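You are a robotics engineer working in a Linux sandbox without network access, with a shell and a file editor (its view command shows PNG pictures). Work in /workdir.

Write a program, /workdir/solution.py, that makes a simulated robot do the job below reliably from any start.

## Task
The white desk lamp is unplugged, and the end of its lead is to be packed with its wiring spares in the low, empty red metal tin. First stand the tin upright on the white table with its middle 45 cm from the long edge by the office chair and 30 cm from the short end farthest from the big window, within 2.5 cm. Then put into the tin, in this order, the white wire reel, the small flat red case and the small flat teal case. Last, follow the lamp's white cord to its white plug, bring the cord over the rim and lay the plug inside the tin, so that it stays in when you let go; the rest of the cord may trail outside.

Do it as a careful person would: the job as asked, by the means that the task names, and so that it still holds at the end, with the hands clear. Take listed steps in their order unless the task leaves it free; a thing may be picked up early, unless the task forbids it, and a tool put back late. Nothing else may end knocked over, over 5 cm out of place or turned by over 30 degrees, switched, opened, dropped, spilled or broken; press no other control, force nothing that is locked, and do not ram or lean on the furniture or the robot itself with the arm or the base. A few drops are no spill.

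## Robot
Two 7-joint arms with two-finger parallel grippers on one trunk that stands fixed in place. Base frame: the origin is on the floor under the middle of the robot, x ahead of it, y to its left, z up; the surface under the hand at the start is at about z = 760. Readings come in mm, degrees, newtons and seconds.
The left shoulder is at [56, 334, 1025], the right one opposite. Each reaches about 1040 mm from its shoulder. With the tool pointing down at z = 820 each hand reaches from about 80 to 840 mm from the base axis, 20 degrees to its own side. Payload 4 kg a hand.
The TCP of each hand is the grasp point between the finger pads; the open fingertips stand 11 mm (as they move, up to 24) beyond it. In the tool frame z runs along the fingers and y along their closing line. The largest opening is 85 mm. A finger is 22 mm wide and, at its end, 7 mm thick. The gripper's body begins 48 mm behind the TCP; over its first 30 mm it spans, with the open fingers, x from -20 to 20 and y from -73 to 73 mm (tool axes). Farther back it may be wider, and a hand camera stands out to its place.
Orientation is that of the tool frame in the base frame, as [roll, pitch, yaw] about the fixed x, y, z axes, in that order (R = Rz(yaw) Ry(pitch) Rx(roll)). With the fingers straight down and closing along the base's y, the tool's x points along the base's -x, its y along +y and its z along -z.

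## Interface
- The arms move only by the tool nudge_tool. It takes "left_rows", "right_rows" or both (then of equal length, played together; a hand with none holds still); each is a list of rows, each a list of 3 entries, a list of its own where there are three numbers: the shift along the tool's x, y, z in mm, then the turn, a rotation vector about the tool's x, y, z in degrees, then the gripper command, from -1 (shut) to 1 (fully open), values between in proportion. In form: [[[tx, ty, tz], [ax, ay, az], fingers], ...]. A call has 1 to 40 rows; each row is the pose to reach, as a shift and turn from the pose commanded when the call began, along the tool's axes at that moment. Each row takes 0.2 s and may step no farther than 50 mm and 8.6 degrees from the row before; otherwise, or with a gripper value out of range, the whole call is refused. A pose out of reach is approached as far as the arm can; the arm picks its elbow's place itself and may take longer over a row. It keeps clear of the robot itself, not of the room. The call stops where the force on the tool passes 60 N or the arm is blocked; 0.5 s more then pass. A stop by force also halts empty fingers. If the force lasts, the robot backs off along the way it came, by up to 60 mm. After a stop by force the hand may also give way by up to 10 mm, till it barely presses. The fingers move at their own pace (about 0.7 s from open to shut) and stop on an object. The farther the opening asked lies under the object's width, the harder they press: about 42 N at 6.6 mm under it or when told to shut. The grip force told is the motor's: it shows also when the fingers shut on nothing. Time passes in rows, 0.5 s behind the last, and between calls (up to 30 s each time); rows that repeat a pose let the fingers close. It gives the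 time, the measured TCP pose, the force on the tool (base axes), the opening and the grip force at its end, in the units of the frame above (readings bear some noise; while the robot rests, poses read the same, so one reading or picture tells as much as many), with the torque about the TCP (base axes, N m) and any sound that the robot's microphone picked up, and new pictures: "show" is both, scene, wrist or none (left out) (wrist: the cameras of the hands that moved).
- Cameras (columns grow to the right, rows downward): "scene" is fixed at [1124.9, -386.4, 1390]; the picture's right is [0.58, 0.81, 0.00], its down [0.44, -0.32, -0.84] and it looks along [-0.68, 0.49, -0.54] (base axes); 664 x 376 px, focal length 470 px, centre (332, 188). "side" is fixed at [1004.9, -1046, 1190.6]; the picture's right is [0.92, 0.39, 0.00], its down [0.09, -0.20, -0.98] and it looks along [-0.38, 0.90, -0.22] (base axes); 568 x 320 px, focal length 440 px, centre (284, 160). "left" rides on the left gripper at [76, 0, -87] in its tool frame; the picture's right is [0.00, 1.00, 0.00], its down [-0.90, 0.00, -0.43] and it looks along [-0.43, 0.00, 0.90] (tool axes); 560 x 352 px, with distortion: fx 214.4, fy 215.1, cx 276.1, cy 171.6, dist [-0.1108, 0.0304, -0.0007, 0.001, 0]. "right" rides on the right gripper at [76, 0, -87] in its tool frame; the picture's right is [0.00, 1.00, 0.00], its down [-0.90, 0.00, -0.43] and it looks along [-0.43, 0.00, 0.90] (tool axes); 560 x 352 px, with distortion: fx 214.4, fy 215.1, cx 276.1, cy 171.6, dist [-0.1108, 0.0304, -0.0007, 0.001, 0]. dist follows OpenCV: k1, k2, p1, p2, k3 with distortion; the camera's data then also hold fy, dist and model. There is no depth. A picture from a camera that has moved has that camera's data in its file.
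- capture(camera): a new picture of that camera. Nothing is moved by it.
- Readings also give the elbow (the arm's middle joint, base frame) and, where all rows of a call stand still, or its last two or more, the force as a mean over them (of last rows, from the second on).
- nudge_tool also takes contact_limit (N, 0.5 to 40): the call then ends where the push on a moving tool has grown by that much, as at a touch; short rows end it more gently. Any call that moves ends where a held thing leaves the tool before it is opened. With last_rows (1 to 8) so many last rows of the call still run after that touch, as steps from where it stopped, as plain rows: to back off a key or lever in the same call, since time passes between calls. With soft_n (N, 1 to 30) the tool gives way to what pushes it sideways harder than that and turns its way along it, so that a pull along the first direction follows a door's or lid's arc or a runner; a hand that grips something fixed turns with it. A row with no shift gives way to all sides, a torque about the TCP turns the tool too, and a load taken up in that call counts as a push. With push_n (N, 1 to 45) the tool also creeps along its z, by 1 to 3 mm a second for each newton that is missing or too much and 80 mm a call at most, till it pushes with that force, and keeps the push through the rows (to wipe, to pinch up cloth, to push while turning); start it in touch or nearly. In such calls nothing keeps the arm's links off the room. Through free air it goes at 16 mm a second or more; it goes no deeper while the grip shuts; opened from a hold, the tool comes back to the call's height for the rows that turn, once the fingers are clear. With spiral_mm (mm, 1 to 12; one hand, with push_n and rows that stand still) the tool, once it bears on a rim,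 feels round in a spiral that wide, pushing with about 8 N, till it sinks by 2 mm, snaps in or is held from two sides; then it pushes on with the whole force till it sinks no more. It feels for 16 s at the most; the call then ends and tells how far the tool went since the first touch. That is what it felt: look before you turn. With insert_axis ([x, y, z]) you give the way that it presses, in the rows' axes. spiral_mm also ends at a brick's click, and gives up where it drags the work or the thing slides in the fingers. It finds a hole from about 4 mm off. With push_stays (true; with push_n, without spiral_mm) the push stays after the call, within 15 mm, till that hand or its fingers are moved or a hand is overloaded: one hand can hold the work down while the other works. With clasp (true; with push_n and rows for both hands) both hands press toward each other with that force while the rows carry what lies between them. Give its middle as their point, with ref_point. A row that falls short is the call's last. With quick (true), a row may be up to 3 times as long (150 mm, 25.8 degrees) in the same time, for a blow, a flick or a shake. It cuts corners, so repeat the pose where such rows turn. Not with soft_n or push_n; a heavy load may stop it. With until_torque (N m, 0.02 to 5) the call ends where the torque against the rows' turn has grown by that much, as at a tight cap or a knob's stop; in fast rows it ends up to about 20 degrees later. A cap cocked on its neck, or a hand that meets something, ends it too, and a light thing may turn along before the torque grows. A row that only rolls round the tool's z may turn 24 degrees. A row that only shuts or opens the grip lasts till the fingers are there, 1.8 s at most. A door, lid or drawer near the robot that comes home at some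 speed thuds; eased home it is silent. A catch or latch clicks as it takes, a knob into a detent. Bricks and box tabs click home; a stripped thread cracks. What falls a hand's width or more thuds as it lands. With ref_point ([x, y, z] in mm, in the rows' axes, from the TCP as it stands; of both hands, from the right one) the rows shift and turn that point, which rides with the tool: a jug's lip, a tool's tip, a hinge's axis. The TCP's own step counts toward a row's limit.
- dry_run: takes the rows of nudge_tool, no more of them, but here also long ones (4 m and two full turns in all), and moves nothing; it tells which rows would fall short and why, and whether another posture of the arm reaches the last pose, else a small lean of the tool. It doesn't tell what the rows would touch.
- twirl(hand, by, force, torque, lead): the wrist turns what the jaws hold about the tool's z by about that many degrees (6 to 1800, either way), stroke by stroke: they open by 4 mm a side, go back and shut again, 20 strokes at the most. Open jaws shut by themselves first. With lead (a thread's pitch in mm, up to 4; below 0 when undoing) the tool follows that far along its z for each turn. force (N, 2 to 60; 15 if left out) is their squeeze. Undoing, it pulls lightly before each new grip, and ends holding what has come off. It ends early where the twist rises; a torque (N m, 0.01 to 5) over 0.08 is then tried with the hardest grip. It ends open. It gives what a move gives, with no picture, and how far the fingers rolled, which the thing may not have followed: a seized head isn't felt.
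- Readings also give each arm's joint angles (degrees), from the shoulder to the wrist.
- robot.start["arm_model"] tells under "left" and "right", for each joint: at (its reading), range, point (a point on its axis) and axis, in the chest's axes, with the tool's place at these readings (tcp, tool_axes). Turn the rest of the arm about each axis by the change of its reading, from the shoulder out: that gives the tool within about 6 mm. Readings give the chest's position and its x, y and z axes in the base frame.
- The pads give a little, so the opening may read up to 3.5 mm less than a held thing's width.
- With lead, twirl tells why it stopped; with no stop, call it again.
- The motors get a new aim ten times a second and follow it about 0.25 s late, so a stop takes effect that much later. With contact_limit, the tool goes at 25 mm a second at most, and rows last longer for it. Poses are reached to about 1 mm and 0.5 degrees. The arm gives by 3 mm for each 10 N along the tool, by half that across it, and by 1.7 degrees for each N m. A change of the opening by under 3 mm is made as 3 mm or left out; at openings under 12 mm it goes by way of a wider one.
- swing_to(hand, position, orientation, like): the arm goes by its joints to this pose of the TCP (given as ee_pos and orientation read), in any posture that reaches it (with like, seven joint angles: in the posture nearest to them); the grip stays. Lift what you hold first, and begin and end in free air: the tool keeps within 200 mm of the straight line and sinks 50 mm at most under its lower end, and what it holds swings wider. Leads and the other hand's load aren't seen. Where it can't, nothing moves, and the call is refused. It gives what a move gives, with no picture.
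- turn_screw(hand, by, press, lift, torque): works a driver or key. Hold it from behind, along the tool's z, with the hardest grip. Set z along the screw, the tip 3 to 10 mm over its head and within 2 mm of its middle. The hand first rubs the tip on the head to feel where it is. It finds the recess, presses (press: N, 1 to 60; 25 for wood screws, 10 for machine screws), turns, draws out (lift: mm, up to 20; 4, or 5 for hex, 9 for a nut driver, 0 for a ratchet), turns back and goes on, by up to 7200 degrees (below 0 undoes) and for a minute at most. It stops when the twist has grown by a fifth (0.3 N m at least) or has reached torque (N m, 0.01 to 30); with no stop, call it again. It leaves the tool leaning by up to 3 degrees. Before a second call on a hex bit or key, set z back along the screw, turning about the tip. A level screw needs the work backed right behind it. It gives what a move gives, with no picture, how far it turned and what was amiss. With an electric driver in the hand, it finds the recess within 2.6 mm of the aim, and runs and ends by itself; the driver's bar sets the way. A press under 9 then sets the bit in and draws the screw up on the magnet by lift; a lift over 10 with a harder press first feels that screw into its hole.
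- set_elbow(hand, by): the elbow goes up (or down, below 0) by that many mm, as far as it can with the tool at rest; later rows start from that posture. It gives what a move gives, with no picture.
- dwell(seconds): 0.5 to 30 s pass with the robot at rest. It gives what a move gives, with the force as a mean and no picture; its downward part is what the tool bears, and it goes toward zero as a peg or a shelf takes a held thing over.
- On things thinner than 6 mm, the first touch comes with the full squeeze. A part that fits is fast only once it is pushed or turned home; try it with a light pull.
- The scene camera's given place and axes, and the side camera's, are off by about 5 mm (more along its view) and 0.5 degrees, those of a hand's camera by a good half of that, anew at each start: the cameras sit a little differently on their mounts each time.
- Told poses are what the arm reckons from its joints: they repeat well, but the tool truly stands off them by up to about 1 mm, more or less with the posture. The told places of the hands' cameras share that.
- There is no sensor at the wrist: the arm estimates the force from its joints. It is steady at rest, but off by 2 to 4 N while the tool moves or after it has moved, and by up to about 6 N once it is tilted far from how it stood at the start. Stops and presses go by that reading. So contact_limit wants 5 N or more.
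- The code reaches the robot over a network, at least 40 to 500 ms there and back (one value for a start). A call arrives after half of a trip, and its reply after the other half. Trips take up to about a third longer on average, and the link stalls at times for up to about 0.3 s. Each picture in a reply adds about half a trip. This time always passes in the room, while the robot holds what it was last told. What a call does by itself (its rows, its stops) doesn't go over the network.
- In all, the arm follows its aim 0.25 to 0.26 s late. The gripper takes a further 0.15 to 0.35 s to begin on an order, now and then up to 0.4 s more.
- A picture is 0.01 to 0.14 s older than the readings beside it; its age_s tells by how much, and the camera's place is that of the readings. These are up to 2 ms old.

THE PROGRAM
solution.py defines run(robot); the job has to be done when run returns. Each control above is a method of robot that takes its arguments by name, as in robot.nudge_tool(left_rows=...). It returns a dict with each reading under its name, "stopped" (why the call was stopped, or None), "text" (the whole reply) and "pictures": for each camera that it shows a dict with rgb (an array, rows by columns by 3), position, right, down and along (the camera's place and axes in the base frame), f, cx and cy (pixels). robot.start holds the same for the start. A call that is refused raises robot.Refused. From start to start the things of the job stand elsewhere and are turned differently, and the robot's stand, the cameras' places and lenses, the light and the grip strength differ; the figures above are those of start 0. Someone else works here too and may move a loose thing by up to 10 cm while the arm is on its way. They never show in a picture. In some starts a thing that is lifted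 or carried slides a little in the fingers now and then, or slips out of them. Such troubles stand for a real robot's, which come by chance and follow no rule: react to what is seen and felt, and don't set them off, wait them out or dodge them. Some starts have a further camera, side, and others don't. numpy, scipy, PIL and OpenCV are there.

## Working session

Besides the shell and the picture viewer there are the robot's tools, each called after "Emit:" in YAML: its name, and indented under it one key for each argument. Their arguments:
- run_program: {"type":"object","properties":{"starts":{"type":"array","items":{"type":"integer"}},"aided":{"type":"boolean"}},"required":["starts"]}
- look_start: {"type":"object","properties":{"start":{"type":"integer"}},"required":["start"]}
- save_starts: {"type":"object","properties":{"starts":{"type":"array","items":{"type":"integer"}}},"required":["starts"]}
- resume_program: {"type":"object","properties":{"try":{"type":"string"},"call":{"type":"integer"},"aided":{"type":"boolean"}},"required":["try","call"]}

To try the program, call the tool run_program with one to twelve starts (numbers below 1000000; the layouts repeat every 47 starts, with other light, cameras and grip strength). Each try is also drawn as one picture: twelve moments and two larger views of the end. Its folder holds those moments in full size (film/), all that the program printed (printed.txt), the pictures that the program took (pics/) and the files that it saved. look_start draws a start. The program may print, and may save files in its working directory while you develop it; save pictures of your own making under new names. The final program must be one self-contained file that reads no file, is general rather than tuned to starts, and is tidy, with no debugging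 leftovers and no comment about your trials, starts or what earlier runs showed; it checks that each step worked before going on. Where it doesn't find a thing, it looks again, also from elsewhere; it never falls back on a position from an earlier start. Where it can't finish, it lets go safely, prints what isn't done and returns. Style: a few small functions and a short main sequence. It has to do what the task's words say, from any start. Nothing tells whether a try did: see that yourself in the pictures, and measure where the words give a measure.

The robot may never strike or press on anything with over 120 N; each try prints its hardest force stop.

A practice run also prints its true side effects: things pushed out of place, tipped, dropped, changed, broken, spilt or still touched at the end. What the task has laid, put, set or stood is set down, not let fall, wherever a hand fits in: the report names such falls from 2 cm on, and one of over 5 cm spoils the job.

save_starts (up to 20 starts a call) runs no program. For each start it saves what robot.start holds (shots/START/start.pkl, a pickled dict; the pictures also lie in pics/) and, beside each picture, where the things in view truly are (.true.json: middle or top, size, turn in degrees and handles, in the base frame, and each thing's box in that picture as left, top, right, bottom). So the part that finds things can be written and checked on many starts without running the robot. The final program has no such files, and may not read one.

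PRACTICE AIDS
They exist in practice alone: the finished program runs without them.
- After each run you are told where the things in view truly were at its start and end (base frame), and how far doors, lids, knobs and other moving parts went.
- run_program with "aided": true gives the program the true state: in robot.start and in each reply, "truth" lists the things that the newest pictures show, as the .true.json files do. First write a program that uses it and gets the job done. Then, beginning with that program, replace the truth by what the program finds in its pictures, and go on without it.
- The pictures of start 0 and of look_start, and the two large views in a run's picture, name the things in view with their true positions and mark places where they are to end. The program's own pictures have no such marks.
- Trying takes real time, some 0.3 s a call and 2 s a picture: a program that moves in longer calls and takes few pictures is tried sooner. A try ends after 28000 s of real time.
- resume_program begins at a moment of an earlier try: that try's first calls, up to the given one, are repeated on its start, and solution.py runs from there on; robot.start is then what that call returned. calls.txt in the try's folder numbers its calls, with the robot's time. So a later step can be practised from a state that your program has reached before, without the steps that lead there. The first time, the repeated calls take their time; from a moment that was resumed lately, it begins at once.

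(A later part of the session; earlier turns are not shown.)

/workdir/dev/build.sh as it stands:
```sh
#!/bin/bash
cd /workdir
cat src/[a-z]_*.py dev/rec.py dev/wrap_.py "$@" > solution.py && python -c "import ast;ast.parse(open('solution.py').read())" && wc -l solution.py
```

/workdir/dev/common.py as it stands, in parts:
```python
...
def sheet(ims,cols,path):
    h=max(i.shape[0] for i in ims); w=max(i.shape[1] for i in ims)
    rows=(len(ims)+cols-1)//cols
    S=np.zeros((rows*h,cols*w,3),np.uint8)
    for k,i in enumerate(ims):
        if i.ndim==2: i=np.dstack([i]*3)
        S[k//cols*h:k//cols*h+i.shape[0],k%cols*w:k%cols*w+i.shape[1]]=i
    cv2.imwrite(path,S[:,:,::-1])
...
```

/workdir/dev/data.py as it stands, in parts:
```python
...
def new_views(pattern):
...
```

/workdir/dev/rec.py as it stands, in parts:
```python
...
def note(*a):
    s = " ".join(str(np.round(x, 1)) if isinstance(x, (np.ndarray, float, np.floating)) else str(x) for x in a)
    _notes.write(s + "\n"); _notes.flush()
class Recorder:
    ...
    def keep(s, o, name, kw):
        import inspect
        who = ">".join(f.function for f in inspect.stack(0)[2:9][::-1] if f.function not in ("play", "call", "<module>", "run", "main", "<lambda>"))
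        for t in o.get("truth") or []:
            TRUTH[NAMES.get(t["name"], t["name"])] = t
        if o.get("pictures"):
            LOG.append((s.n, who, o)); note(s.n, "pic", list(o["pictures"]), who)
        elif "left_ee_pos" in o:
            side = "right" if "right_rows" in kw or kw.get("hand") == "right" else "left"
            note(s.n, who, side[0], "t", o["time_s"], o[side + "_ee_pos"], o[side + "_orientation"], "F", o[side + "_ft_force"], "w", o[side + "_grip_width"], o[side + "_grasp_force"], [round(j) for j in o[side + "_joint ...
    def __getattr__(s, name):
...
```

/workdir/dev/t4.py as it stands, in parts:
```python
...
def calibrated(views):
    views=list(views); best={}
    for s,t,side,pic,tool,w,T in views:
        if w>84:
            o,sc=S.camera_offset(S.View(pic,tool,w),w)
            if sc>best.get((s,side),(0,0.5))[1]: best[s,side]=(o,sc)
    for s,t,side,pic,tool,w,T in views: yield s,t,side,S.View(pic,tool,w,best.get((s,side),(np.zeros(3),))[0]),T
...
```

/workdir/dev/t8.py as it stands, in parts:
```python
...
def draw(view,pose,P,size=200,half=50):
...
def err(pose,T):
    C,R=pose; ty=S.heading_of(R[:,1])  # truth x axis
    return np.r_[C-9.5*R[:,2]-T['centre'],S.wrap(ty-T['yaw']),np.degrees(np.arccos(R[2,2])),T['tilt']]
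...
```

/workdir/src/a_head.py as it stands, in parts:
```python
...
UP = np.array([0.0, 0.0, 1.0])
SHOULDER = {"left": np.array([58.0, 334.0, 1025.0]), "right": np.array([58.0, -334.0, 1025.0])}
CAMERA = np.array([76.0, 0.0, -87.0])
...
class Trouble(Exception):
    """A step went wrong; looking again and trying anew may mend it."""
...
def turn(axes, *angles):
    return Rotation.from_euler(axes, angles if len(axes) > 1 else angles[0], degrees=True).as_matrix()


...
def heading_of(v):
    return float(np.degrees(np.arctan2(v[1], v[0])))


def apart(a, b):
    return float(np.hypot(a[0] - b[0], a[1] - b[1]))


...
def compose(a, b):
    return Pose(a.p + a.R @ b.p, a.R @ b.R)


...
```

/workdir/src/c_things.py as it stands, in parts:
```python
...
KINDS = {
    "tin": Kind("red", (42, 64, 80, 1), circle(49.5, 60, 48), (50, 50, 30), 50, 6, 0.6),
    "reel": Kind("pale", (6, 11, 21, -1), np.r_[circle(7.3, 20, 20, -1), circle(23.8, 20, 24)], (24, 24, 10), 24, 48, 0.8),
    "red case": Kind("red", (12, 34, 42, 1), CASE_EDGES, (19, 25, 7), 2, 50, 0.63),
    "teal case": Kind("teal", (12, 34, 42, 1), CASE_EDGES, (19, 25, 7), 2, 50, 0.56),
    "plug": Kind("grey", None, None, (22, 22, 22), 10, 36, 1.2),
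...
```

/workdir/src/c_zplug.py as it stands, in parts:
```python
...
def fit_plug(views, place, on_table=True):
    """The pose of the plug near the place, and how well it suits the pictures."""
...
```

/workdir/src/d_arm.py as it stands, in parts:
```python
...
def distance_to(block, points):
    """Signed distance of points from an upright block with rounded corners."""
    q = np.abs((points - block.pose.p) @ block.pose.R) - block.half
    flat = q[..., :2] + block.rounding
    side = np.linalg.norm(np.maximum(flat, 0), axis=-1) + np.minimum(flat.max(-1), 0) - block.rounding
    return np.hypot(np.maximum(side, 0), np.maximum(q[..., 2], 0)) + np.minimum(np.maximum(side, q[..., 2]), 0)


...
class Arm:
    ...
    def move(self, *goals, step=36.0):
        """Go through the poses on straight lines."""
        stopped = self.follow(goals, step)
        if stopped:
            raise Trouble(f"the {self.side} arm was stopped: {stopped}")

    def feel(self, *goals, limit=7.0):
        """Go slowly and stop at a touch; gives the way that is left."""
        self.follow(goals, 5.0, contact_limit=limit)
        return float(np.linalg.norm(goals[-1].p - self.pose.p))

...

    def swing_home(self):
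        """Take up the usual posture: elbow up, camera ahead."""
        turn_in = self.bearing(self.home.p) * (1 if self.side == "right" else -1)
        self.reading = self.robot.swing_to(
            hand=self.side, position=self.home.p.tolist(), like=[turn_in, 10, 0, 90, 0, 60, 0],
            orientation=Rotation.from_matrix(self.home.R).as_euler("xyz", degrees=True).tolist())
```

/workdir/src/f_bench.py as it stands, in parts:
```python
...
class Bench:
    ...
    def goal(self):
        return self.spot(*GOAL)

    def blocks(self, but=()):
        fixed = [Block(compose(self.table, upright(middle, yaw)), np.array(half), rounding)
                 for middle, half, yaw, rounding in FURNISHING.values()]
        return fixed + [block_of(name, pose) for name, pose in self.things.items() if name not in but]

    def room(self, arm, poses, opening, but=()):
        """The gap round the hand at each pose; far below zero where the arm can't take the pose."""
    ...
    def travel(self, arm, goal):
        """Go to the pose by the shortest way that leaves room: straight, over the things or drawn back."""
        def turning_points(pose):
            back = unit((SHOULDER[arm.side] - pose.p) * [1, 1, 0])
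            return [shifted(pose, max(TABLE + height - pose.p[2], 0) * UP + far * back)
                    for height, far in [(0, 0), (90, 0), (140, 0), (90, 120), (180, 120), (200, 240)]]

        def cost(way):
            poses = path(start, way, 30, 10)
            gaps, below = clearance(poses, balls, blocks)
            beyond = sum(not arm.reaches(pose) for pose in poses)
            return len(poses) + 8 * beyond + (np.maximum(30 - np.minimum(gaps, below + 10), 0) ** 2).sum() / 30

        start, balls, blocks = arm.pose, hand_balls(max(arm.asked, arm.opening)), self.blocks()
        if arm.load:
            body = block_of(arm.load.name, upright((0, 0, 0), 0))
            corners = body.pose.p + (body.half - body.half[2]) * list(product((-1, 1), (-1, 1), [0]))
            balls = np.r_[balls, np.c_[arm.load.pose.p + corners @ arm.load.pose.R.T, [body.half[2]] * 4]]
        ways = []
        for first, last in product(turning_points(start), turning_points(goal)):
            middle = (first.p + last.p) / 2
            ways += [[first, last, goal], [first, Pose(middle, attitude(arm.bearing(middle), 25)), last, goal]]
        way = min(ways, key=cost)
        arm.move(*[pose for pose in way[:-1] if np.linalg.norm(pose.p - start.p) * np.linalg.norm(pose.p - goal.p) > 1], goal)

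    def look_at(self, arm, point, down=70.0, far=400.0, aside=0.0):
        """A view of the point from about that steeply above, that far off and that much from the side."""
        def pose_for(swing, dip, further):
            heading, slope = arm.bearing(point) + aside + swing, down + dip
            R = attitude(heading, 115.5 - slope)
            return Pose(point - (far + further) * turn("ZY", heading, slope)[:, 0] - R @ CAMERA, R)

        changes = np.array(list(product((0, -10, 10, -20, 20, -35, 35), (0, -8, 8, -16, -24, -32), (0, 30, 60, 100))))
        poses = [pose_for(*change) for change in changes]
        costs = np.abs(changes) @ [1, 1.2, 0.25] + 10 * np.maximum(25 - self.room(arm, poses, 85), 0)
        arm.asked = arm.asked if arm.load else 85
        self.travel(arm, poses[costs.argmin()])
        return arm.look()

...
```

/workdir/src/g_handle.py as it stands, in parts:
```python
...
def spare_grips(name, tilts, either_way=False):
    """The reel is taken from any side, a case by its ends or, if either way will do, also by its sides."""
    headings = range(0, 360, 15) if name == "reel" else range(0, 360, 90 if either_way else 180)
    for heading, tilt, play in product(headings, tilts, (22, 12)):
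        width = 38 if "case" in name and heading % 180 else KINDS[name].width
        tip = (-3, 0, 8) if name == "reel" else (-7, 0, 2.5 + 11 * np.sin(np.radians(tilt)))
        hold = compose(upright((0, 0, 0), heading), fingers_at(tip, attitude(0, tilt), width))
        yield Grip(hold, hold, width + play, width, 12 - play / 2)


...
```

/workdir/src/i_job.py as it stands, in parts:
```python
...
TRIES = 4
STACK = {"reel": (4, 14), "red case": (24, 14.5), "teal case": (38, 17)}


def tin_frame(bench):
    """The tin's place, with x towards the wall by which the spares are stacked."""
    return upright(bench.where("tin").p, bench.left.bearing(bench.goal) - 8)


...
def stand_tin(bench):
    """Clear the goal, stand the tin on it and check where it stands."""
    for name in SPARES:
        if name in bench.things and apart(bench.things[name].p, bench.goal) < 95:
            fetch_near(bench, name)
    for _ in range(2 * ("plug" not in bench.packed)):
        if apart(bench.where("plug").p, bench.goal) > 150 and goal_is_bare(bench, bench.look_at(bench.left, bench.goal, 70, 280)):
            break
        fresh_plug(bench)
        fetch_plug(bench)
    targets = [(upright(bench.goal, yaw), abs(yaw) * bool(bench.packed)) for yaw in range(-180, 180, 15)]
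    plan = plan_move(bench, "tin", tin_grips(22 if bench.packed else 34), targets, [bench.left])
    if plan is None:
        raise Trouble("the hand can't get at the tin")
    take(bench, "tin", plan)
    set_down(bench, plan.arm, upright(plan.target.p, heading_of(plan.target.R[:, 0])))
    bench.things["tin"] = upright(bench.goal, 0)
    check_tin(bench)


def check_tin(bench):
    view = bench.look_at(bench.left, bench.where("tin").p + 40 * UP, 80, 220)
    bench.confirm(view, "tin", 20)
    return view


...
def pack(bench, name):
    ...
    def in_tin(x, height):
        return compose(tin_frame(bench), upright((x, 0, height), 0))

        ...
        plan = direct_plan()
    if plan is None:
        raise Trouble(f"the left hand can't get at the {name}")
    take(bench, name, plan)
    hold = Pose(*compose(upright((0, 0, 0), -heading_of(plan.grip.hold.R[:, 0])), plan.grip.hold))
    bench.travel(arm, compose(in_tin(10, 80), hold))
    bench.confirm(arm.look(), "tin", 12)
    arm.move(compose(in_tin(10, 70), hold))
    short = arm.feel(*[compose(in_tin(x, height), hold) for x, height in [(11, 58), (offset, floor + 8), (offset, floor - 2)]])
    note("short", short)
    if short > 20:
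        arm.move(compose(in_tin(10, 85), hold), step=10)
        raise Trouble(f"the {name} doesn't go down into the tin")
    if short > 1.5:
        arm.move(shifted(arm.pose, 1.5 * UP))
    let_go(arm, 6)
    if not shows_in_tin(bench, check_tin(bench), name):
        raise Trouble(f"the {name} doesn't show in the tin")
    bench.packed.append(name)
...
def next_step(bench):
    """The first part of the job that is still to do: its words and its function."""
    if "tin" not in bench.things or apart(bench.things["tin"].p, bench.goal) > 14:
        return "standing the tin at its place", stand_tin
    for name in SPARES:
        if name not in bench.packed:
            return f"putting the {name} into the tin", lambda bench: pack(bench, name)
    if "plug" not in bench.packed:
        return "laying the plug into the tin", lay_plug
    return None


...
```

```bash
cd /workdir; python - <<'E'
def sub(p,a,b):
    s=open(p).read(); assert a in s,(p,a); open(p,'w').write(s.replace(a,b))
sub('src/d_arm.py','''    def swing_home(self):''','''    def raise_elbow(self):
        """Bring the elbow back up where it has swung out sideways."""
        if abs(self.reading[self.side + "_joint angles"][2]) > 40 and self.reading[self.side + "_elbow"][2] < 1300:
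            self.reading = self.robot.set_elbow(hand=self.side, by=250)

    def swing_home(self):''')
sub('src/f_bench.py','''        arm.move(*[pose for pose in way[:-1] if np.linalg.norm(pose.p - start.p) * np.linalg.norm(pose.p - goal.p) > 1], goal)
''','''        for pose in [pose for pose in way if np.linalg.norm(pose.p - start.p) * np.linalg.norm(pose.p - goal.p) > 1] + [goal]:
            arm.move(pose)
            arm.raise_elbow()
''')
sub('src/f_bench.py','''        costs = np.abs(changes) @ [1, 1.2, 0.25] + 10 * np.maximum(25 - self.room(arm, poses, 85), 0)
''','''        sights = np.array([np.linspace(point, pose.p + pose.R @ CAMERA, 20) for pose in poses])
        free = np.min([distance_to(block, sights).min(1) for block in self.blocks() if distance_to(block, point) > 15], axis=0)
        costs = np.abs(changes) @ [1, 1.2, 0.25] + 10 * np.maximum(25 - self.room(arm, poses, 85), 0) + 2 * np.maximum(28 - free, 0)
''')
sub('src/g_handle.py','tip = (-3, 0, 8) if','tip = (-3, 0, 12) if')
sub('src/i_job.py','''    short = arm.feel(*[compose(in_tin(x, height), hold) for x, height in [(11, 58), (offset, floor + 8), (offset, floor - 2)]])
    note("short", short)
    if short > 20:''','''    way = [(11, 58), (offset, floor + 14), (offset, max(floor - 2, LOWEST))]
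    short = arm.feel(*[compose(in_tin(x, height), hold) for x, height in way])
    note("short", short)
    if short > 15:''')
sub('src/i_job.py','''"teal case": (38, 17)}
''','''"teal case": (38, 17)}
LOWEST = 15  # with a spare held lower than this, the knuckles would wedge in the tin's rim
''')
sub('src/i_job.py','''    check_tin(bench)
    for aside, down in [(30, 55), (-30, 55)]:
        bench.look_at(arm, plan.target.p, down, 190, aside)
    bench.packed.append("plug")
''','''    plug = plug_in_tin(bench)
    if plug is None:
        raise Trouble("the plug doesn't show in the tin")
    bench.packed.append("plug")


def plug_in_tin(bench):
    """The plug's pose if it shows within the tin's rim."""
    views = [check_tin(bench)]
    tin = tin_frame(bench)
    views += [bench.look_at(bench.left, tin.p + 60 * UP, 60, 190, aside) for aside in (30, -30)]
    fits = [fit_plug(views, tin.p + tin.R @ place, on_table=False) for place in [(-22, 0, 52), (-10, 0, 70)]]
    pose, score = max(fits, key=lambda found: found[1])
    note("   plug in tin", (pose.p - 9.5 * pose.R[:, 2] - tin.p) @ tin.R, "body", (pose.p - tin.p) @ tin.R, "cord", pose.R[:, 0] @ tin.R, "top", pose.R[:, 2] @ tin.R, score * 100)
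    return pose if score > KINDS["plug"].sure and apart(pose.p, tin.p) < 36 else None
''')
sub('src/i_job.py','bench.goal) > 14:','bench.goal) > 16:')
sub('dev/rec.py','''[round(j) for j in o[side + "_joint angles"]],''','''[round(j) for j in o[side + "_joint angles"]], round(o[side + "_elbow"][2]),''')
E
dev/build.sh; cd dev; cat > t20.py <<'E'
from pd import *
S.note=lambda *a:None
ims=[]
for run in sys.argv[1:]:
    R=[(s,n,who,v,T) for s,(n,who),side,v,T in calibrated(new_views(run))]
    for k,(s,n,who,v,T) in enumerate(R):
        if 'check_tin' in who and 'lay_plug' in who:
            V=[x[3] for x in R[k:k+3]]; tin=np.r_[T['tin']['centre'][:2],760]; F=S.turn('z',S.heading_of(tin-S.SHOULDER['left'])-8)
            for pl in [(-22,0,52),(-10,0,70)]:
                pose,sc=S.fit_plug(V,tin+F@pl,False)
                print(s,n,err(pose,T['plug']),round(sc,2)); ims+=[lab(draw(x,pose,tin+[0,0,55],260,65),f'{s}/{n}') for x in V]
sheet(ims,6,'../tmp/a.png')
E
python t20.py 007_start3 007_start19
```

```text
1208 solution.py
3 118 [  0.5  -0.6   3.4  -1.6 109.6 109. ] 3.17
3 118 [  1.2  -0.7   2.7  -0.7 108.3 109. ] 3.16
19 174 [  -6.1   -6.9   18.  -164.3  132.     8. ] 2.68
19 174 [  -6.8   -7.1   19.9 -166.   133.4    8. ] 2.7
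```

View /workdir/tmp/a.png

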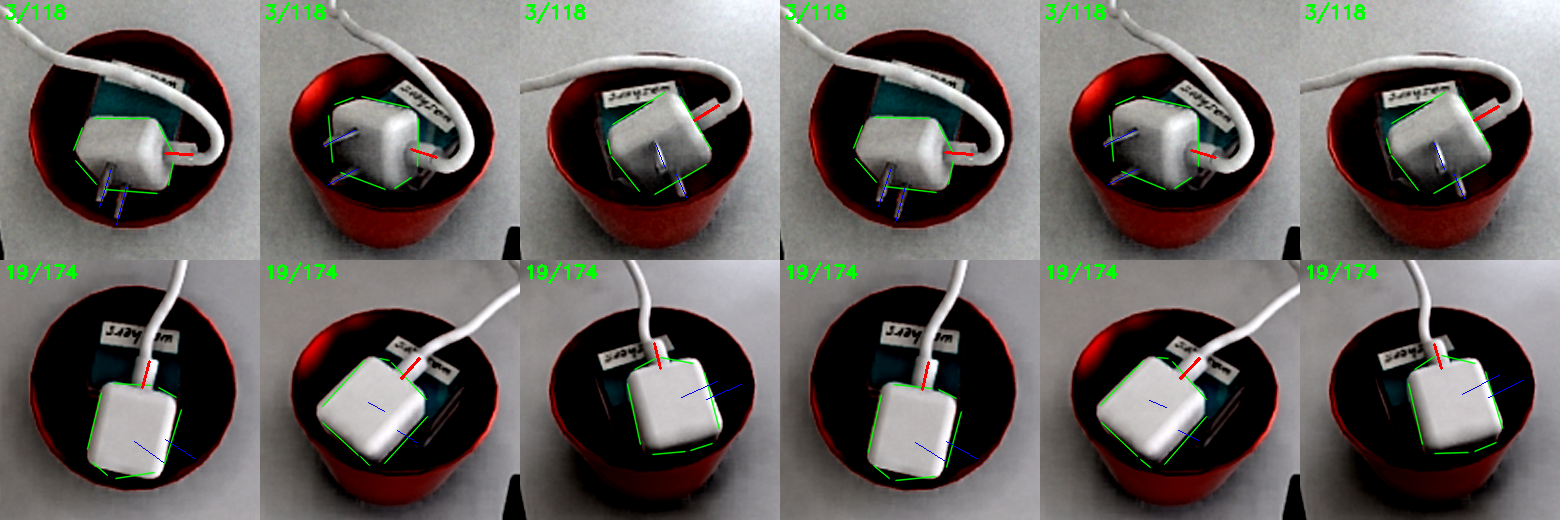

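Emit:
run_program:
  starts: [0,1,2,4,5,6,7,8]
  aided: true

```text
start 0: the program crashed; ended at 242 s after 151 calls; force stops 0; side effects: none; picture: runs/008_start0/film.png
truly, at the start (base frame, mm): scrap tin middle [631.0, 145.0, 790.0], turned 52.0 degrees; art table top top [1082.0, -403.0, 760.0], turned -45.0 degrees; wire reel middle [684.0, 42.0, 770.0], turned -140.0 degrees; clip case middle [596.0, -146.0, 767.0], turned -53.0 degrees; washer case middle [544.0, -192.0, 767.0], turned 102.0 degrees; desk lamp plug middle [845.0, 105.0, 780.0], turned 176.0 degrees; thread spool middle [714.0, -318.0, 782.0], turned -45.0 degrees
truly, at the end (base frame, mm): scrap tin middle [753.0, 145.0, 790.0], turned 45.0 degrees; art table top top [1082.0, -403.0, 760.0], turned -45.0 degrees; wire reel middle [765.0, 138.0, 774.0], turned -150.0 degrees; clip case middle [765.0, 139.0, 791.0], turned -117.0 degrees; washer case middle [767.0, 138.0, 805.0], turned 64.0 degrees; desk lamp plug middle [736.0, 154.0, 816.0], turned 140.0 degrees; desk lamp cord middle [928.0, 267.0, 795.0]; desk lamp head middle [979.0, 93.0, 1062.0], turned to -0.0 degrees (shut 0.0, open 70.0); desk lamp switch middle [1062.0, 112.0, 784.0], slid to 0.0 (shut 0.0, open 16.0); desk lamp middle [1082.0, 145.0, 980.0], turned -45.0 degrees
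truly, parts that move: desk lamp head turns from 0 (shut) to 70 (open) degrees: -0 at the start, -0 to -0 on the way, -0 at the end; desk lamp switch slides from 0 (shut) to 16 (open) mm: 0 at the start, 0 to 0 on the way, 0 at the end; stapler arm turns from 0 (shut) to 9 (open) degrees: -0 at the start, -0 to -0 on the way, -0 at the end
Trouble in putting the teal case into the tin: the teal case left the fingers.
Traceback (most recent call last):
  File "solution.py", line 1206, in run
    try: RESUME(robot) if RESUME else _run(robot)
                                      ~~~~^^^^^^^
  File "solution.py", line 1125, in run
    work(robot, bench)
    ~~~~^^^^^^^^^^^^^^
  File "solution.py", line 1134, in work
    step[1](bench)
    ~~~~~~~^^^^^^^
  File "solution.py", line 1181, in g
    try: r = f(*a, **k)
             ~^^^^^^^^^
  File "solution.py", line 1078, in lay_plug
    plug = plug_in_tin(bench)
  File "solution.py", line 1089, in plug_in_tin
    fits = [fit_plug(views, tin.p + tin.R @ place, on_table=False) for place in [(-22, 0, 52), (-10, 0, 70)]]
            ~~~~~~~~^^^^^^^^^^^^^^^^^^^^^^^^^^^^^^^^^^^^^^^^^^^^^^
TypeError: fit_plug() got an unexpected keyword argument 'on_table'

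start 1: the program ran to its end; ended at 322 s after 163 calls; force stops 0; side effects: none; picture: runs/008_start1/film.png
truly, at the start (base frame, mm): scrap tin middle [674.0, 117.0, 790.0], turned 96.0 degrees; art table top top [1082.0, -473.0, 760.0], turned -45.0 degrees; wire reel middle [626.0, -43.0, 770.0], turned -97.0 degrees; clip case middle [480.0, 108.0, 767.0], turned 62.0 degrees; washer case middle [624.0, -283.0, 767.0], turned -58.0 degrees; desk lamp plug middle [1027.0, 381.0, 780.0], turned -155.0 degrees
truly, at the end (base frame, mm): scrap tin middle [749.0, 74.0, 790.0], turned 94.0 degrees; art table top top [1082.0, -473.0, 760.0], turned -45.0 degrees; wire reel middle [762.0, 68.0, 774.0], turned -96.0 degrees; clip case middle [760.0, 68.0, 791.0], turned 61.0 degrees; washer case middle [763.0, 67.0, 805.0], turned -118.0 degrees; desk lamp plug middle [1076.0, 370.0, 778.0], turned 165.0 degrees
truly, parts that move: desk lamp head turns from 0 (shut) to 70 (open) degrees: -0 at the start, -0 to -0 on the way, -0 at the end; desk lamp switch slides from 0 (shut) to 16 (open) mm: 0 at the start, 0 to 0 on the way, 0 at the end; stapler arm turns from 0 (shut) to 9 (open) degrees: -0 at the start, -0 to -0 on the way, -0 at the end
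Trouble in laying the plug into the tin: the grip on the plug is 0 mm wide.
Trouble in laying the plug into the tin: the plug isn't as it was last seen.
Trouble in laying the plug into the tin: the grip on the plug is 4 mm wide.
Trouble in laying the plug into the tin: the hand can't get at the plug.
Not done: laying the plug into the tin, and what follows it.

start 2: the program crashed; ended at 244 s after 151 calls; force stops 0; side effects: none; picture: runs/008_start2/film.png
truly, at the start (base frame, mm): scrap tin middle [583.0, 146.0, 790.0], turned 31.0 degrees; art table top top [1082.0, -474.0, 760.0], turned -45.0 degrees; wire reel middle [469.0, 66.0, 770.0], turned -166.0 degrees; clip case middle [375.0, -50.0, 767.0], turned -121.0 degrees; washer case middle [674.0, -226.0, 767.0], turned -140.0 degrees; desk lamp plug middle [970.0, 456.0, 781.0], turned 50.0 degrees
truly, at the end (base frame, mm): scrap tin middle [747.0, 71.0, 790.0], turned 33.0 degrees; art table top top [1082.0, -474.0, 760.0], turned -45.0 degrees; wire reel middle [757.0, 65.0, 774.0], turned -164.0 degrees; clip case middle [759.0, 64.0, 791.0], turned -119.0 degrees; washer case middle [761.0, 63.0, 805.0], turned -119.0 degrees; desk lamp plug middle [835.0, 193.0, 781.0], turned 139.0 degrees; desk lamp cord middle [945.0, 233.0, 777.0]; desk lamp head middle [979.0, 23.0, 1062.0], turned to -0.0 degrees (shut 0.0, open 70.0); desk lamp switch middle [1062.0, 41.0, 784.0], slid to 0.0 (shut 0.0, open 16.0); desk lamp middle [1082.0, 74.0, 980.0], turned -45.0 degrees
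truly, parts that move: desk lamp head turns from 0 (shut) to 70 (open) degrees: -0 at the start, -0 to -0 on the way, -0 at the end; desk lamp switch slides from 0 (shut) to 16 (open) mm: 0 at the start, 0 to 0 on the way, 0 at the end
Traceback (most recent call last):
  File "solution.py", line 1206, in run
    try: RESUME(robot) if RESUME else _run(robot)
                                      ~~~~^^^^^^^
  File "solution.py", line 1125, in run
    work(robot, bench)
    ~~~~^^^^^^^^^^^^^^
  File "solution.py", line 1134, in work
    step[1](bench)
    ~~~~~~~^^^^^^^
  File "solution.py", line 1181, in g
    try: r = f(*a, **k)
             ~^^^^^^^^^
  File "solution.py", line 1078, in lay_plug
    plug = plug_in_tin(bench)
  File "solution.py", line 1089, in plug_in_tin
    fits = [fit_plug(views, tin.p + tin.R @ place, on_table=False) for place in [(-22, 0, 52), (-10, 0, 70)]]
            ~~~~~~~~^^^^^^^^^^^^^^^^^^^^^^^^^^^^^^^^^^^^^^^^^^^^^^
TypeError: fit_plug() got an unexpected keyword argument 'on_table'

start 4: the program crashed; ended at 275 s after 154 calls; force stops 0; side effects: none; picture: runs/008_start4/film.png
truly, at the start (base frame, mm): scrap tin middle [494.0, 43.0, 790.0], turned 76.0 degrees; art table top top [1082.0, -403.0, 760.0], turned -45.0 degrees; wire reel middle [330.0, -22.0, 770.0], turned 67.0 degrees; clip case middle [395.0, 121.0, 767.0], turned 49.0 degrees; washer case middle [612.0, -306.0, 767.0], turned 23.0 degrees; desk lamp plug middle [970.0, 527.0, 781.0], turned 53.0 degrees; thread spool middle [714.0, -318.0, 782.0], turned -45.0 degrees
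truly, at the end (base frame, mm): scrap tin middle [751.0, 149.0, 790.0], turned 90.0 degrees; art table top top [1082.0, -403.0, 760.0], turned -45.0 degrees; wire reel middle [764.0, 143.0, 774.0], turned 100.0 degrees; clip case middle [764.0, 143.0, 791.0], turned 65.0 degrees; washer case middle [766.0, 143.0, 805.0], turned 67.0 degrees; desk lamp plug middle [737.0, 164.0, 815.0], turned 135.0 degrees; desk lamp cord middle [900.0, 238.0, 785.0]; desk lamp head middle [979.0, 86.0, 1062.0], turned to -0.0 degrees (shut 0.0, open 70.0); desk lamp middle [1078.0, 145.0, 980.0], turned -41.0 degrees; desk lamp switch middle [1061.0, 110.0, 784.0], slid to 0.0 (shut 0.0, open 16.0)
truly, parts that move: desk lamp head turns from 0 (shut) to 70 (open) degrees: -0 at the start, -0 to -0 on the way, -0 at the end; desk lamp switch slides from 0 (shut) to 16 (open) mm: 0 at the start, 0 to 0 on the way, 0 at the end
Traceback (most recent call last):
  File "solution.py", line 1206, in run
    try: RESUME(robot) if RESUME else _run(robot)
                                      ~~~~^^^^^^^
  File "solution.py", line 1125, in run
    work(robot, bench)
    ~~~~^^^^^^^^^^^^^^
  File "solution.py", line 1134, in work
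    step[1](bench)
    ~~~~~~~^^^^^^^
  File "solution.py", line 1181, in g
    try: r = f(*a, **k)
             ~^^^^^^^^^
  File "solution.py", line 1078, in lay_plug
    plug = plug_in_tin(bench)
  File "solution.py", line 1089, in plug_in_tin
    fits = [fit_plug(views, tin.p + tin.R @ place, on_table=False) for place in [(-22, 0, 52), (-10, 0, 70)]]
            ~~~~~~~~^^^^^^^^^^^^^^^^^^^^^^^^^^^^^^^^^^^^^^^^^^^^^^
TypeError: fit_plug() got an unexpected keyword argument 'on_table'

start 5: the program crashed; ended at 274 s after 147 calls; force stops 0; side effects: none; picture: runs/008_start5/film.png
truly, at the start (base frame, mm): scrap tin middle [685.0, 129.0, 790.0], turned -138.0 degrees; wire reel middle [585.0, -216.0, 770.0], turned 135.0 degrees; clip case middle [704.0, -100.0, 767.0], turned -28.0 degrees; washer case middle [835.0, -172.0, 767.0], turned 95.0 degrees; desk lamp plug middle [752.0, 320.0, 781.0], turned 106.0 degrees
truly, at the end (base frame, mm): scrap tin middle [816.0, 70.0, 790.0], turned -151.0 degrees; art table top top [1153.0, -474.0, 760.0], turned -45.0 degrees; wire reel middle [826.0, 65.0, 774.0], turned 154.0 degrees; clip case middle [828.0, 64.0, 791.0], turned -116.0 degrees; washer case middle [830.0, 63.0, 805.0], turned 62.0 degrees; desk lamp plug middle [795.0, 78.0, 814.0], turned 158.0 degrees; desk lamp cord middle [986.0, 190.0, 789.0]; desk lamp head middle [1049.0, 23.0, 1062.0], turned to -0.0 degrees (shut 0.0, open 70.0); desk lamp switch middle [1133.0, 41.0, 784.0], slid to 0.0 (shut 0.0, open 16.0); desk lamp middle [1153.0, 74.0, 980.0], turned -45.0 degrees
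truly, parts that move: desk lamp head turns from 0 (shut) to 70 (open) degrees: -0 at the start, -0 to -0 on the way, -0 at the end; desk lamp switch slides from 0 (shut) to 16 (open) mm: 0 at the start, 0 to 0 on the way, 0 at the end
Traceback (most recent call last):
  File "solution.py", line 1206, in run
    try: RESUME(robot) if RESUME else _run(robot)
                                      ~~~~^^^^^^^
  File "solution.py", line 1125, in run
    work(robot, bench)
    ~~~~^^^^^^^^^^^^^^
  File "solution.py", line 1134, in work
    step[1](bench)
    ~~~~~~~^^^^^^^
  File "solution.py", line 1181, in g
    try: r = f(*a, **k)
             ~^^^^^^^^^
  File "solution.py", line 1078, in lay_plug
    plug = plug_in_tin(bench)
  File "solution.py", line 1089, in plug_in_tin
    fits = [fit_plug(views, tin.p + tin.R @ place, on_table=False) for place in [(-22, 0, 52), (-10, 0, 70)]]
            ~~~~~~~~^^^^^^^^^^^^^^^^^^^^^^^^^^^^^^^^^^^^^^^^^^^^^^
TypeError: fit_plug() got an unexpected keyword argument 'on_table'

start 6: the program crashed; ended at 342 s after 183 calls; force stops 0; side effects: none; picture: runs/008_start6/film.png
truly, at the start (base frame, mm): scrap tin middle [477.0, 62.0, 790.0], turned -155.0 degrees; wire reel middle [709.0, -344.0, 770.0], turned 141.0 degrees; clip case middle [614.0, -120.0, 767.0], turned -62.0 degrees; washer case middle [832.0, -302.0, 767.0], turned -39.0 degrees; desk lamp plug middle [868.0, 121.0, 781.0], turned 124.0 degrees; thread spool middle [750.0, -424.0, 782.0], turned -45.0 degrees
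truly, at the end (base frame, mm): scrap tin middle [779.0, 46.0, 790.0], turned -142.0 degrees; art table top top [1117.0, -509.0, 760.0], turned -45.0 degrees; wire reel middle [792.0, 39.0, 774.0], turned 87.0 degrees; clip case middle [791.0, 40.0, 791.0], turned -118.0 degrees; washer case middle [794.0, 42.0, 805.0], turned 65.0 degrees; desk lamp plug middle [769.0, 54.0, 815.0], turned 98.0 degrees; desk lamp cord middle [957.0, 137.0, 800.0]; desk lamp head middle [1014.0, -12.0, 1062.0], turned to -0.0 degrees (shut 0.0, open 70.0); desk lamp switch middle [1097.0, 6.0, 784.0], slid to 0.0 (shut 0.0, open 16.0); desk lamp middle [1117.0, 39.0, 980.0], turned -45.0 degrees
truly, parts that move: desk lamp head turns from 0 (shut) to 70 (open) degrees: -0 at the start, -0 to -0 on the way, -0 at the end; desk lamp switch slides from 0 (shut) to 16 (open) mm: 0 at the start, 0 to 0 on the way, 0 at the end; stapler arm turns from 0 (shut) to 9 (open) degrees: -0 at the start, -0 to -0 on the way, -0 at the end
Trouble in putting the reel into the tin: the reel isn't as it was last seen.
Trouble in putting the reel into the tin: the reel isn't as it was last seen.
Traceback (most recent call last):
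  File "solution.py", line 1206, in run
    try: RESUME(robot) if RESUME else _run(robot)
                                      ~~~~^^^^^^^
  File "solution.py", line 1125, in run
    work(robot, bench)
    ~~~~^^^^^^^^^^^^^^
  File "solution.py", line 1134, in work
    step[1](bench)
    ~~~~~~~^^^^^^^
  File "solution.py", line 1181, in g
    try: r = f(*a, **k)
             ~^^^^^^^^^
  File "solution.py", line 1078, in lay_plug
    plug = plug_in_tin(bench)
  File "solution.py", line 1089, in plug_in_tin
    fits = [fit_plug(views, tin.p + tin.R @ place, on_table=False) for place in [(-22, 0, 52), (-10, 0, 70)]]
            ~~~~~~~~^^^^^^^^^^^^^^^^^^^^^^^^^^^^^^^^^^^^^^^^^^^^^^
TypeError: fit_plug() got an unexpected keyword argument 'on_table'

start 7: the program ran to its end; ended at 405 s after 231 calls; force stops 0; side effects: none; picture: runs/008_start7/film.png
truly, at the start (base frame, mm): scrap tin middle [350.0, -46.0, 790.0], turned 5.0 degrees; wire reel middle [721.0, -114.0, 770.0], turned 37.0 degrees; clip case middle [612.0, -141.0, 767.0], turned -63.0 degrees; washer case middle [600.0, -33.0, 767.0], turned 80.0 degrees; desk lamp plug middle [925.0, 390.0, 781.0], turned -135.0 degrees
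truly, at the end (base frame, mm): scrap tin middle [748.0, 78.0, 790.0], turned 14.0 degrees; wire reel middle [735.0, 76.0, 774.0], turned -34.0 degrees; clip case middle [745.0, 79.0, 791.0], turned -129.0 degrees; washer case middle [600.0, -33.0, 767.0], turned 80.0 degrees; desk lamp plug middle [820.0, 275.0, 776.0], turned -83.0 degrees
truly, parts that move: desk lamp head turns from 0 (shut) to 70 (open) degrees: -0 at the start, -0 to -0 on the way, -0 at the end; desk lamp switch slides from 0 (shut) to 16 (open) mm: 0 at the start, 0 to 0 on the way, 0 at the end
Trouble in standing the tin at its place: the tin left the fingers.
Trouble in putting the reel into the tin: the reel isn't as it was last seen.
Trouble in putting the red case into the tin: the tin isn't as it was last seen.
Trouble in standing the tin at its place: the fingers met something at the plug.
Trouble in putting the red case into the tin: the red case is not to be seen.
Trouble in putting the red case into the tin: the red case is not to be seen.
Trouble in putting the red case into the tin: the red case is not to be seen.
Not done: putting the red case into the tin, and what follows it.

start 8: the program crashed; ended at 373 s after 212 calls; force stops 0; side effects: none; picture: runs/008_start8/film.png
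truly, at the start (base frame, mm): scrap tin middle [682.0, -24.0, 790.0], turned 41.0 degrees; art table top top [1153.0, -473.0, 760.0], turned -45.0 degrees; wire reel middle [813.0, -155.0, 770.0], turned 161.0 degrees; clip case middle [499.0, -45.0, 767.0], turned -122.0 degrees; washer case middle [815.0, -261.0, 767.0], turned -21.0 degrees; desk lamp plug middle [1040.0, 458.0, 781.0], turned 22.0 degrees
truly, at the end (base frame, mm): scrap tin middle [816.0, 69.0, 790.0], turned 39.0 degrees; art table top top [1153.0, -473.0, 760.0], turned -45.0 degrees; wire reel middle [829.0, 64.0, 774.0], turned 129.0 degrees; clip case middle [829.0, 62.0, 791.0], turned -116.0 degrees; washer case middle [831.0, 62.0, 805.0], turned 64.0 degrees; desk lamp plug middle [800.0, 73.0, 813.0], turned 80.0 degrees; desk lamp cord middle [892.0, 137.0, 790.0]; desk lamp middle [1115.0, 67.0, 980.0], turned -15.0 degrees; desk lamp switch middle [1114.0, 28.0, 784.0], slid to -0.0 (shut 0.0, open 16.0); desk lamp head middle [1051.0, -29.0, 1062.0], turned to -0.0 degrees (shut 0.0, open 70.0)
truly, parts that move: desk lamp head turns from 0 (shut) to 70 (open) degrees: -0 at the start, -0 to -0 on the way, -0 at the end; desk lamp switch slides from 0 (shut) to 16 (open) mm: 0 at the start, 0 to 0 on the way, -0 at the end
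Trouble in putting the reel into the tin: the reel isn't as it was last seen.
Trouble in laying the plug into the tin: the hand can't get at the plug.
Trouble in laying the plug into the tin: the hand can't get at the plug.
Trouble in laying the plug into the tin: the grip on the plug is 5 mm wide.
Traceback (most recent call last):
  File "solution.py", line 1206, in run
    try: RESUME(robot) if RESUME else _run(robot)
                                      ~~~~^^^^^^^
  File "solution.py", line 1125, in run
    work(robot, bench)
    ~~~~^^^^^^^^^^^^^^
  File "solution.py", line 1134, in work
    step[1](bench)
    ~~~~~~~^^^^^^^
  File "solution.py", line 1181, in g
    try: r = f(*a, **k)
             ~^^^^^^^^^
  File "solution.py", line 1078, in lay_plug
    plug = plug_in_tin(bench)
  File "solution.py", line 1089, in plug_in_tin
    fits = [fit_plug(views, tin.p + tin.R @ place, on_table=False) for place in [(-22, 0, 52), (-10, 0, 70)]]
            ~~~~~~~~^^^^^^^^^^^^^^^^^^^^^^^^^^^^^^^^^^^^^^^^^^^^^^
TypeError: fit_plug() got an unexpected keyword argument 'on_table'
```

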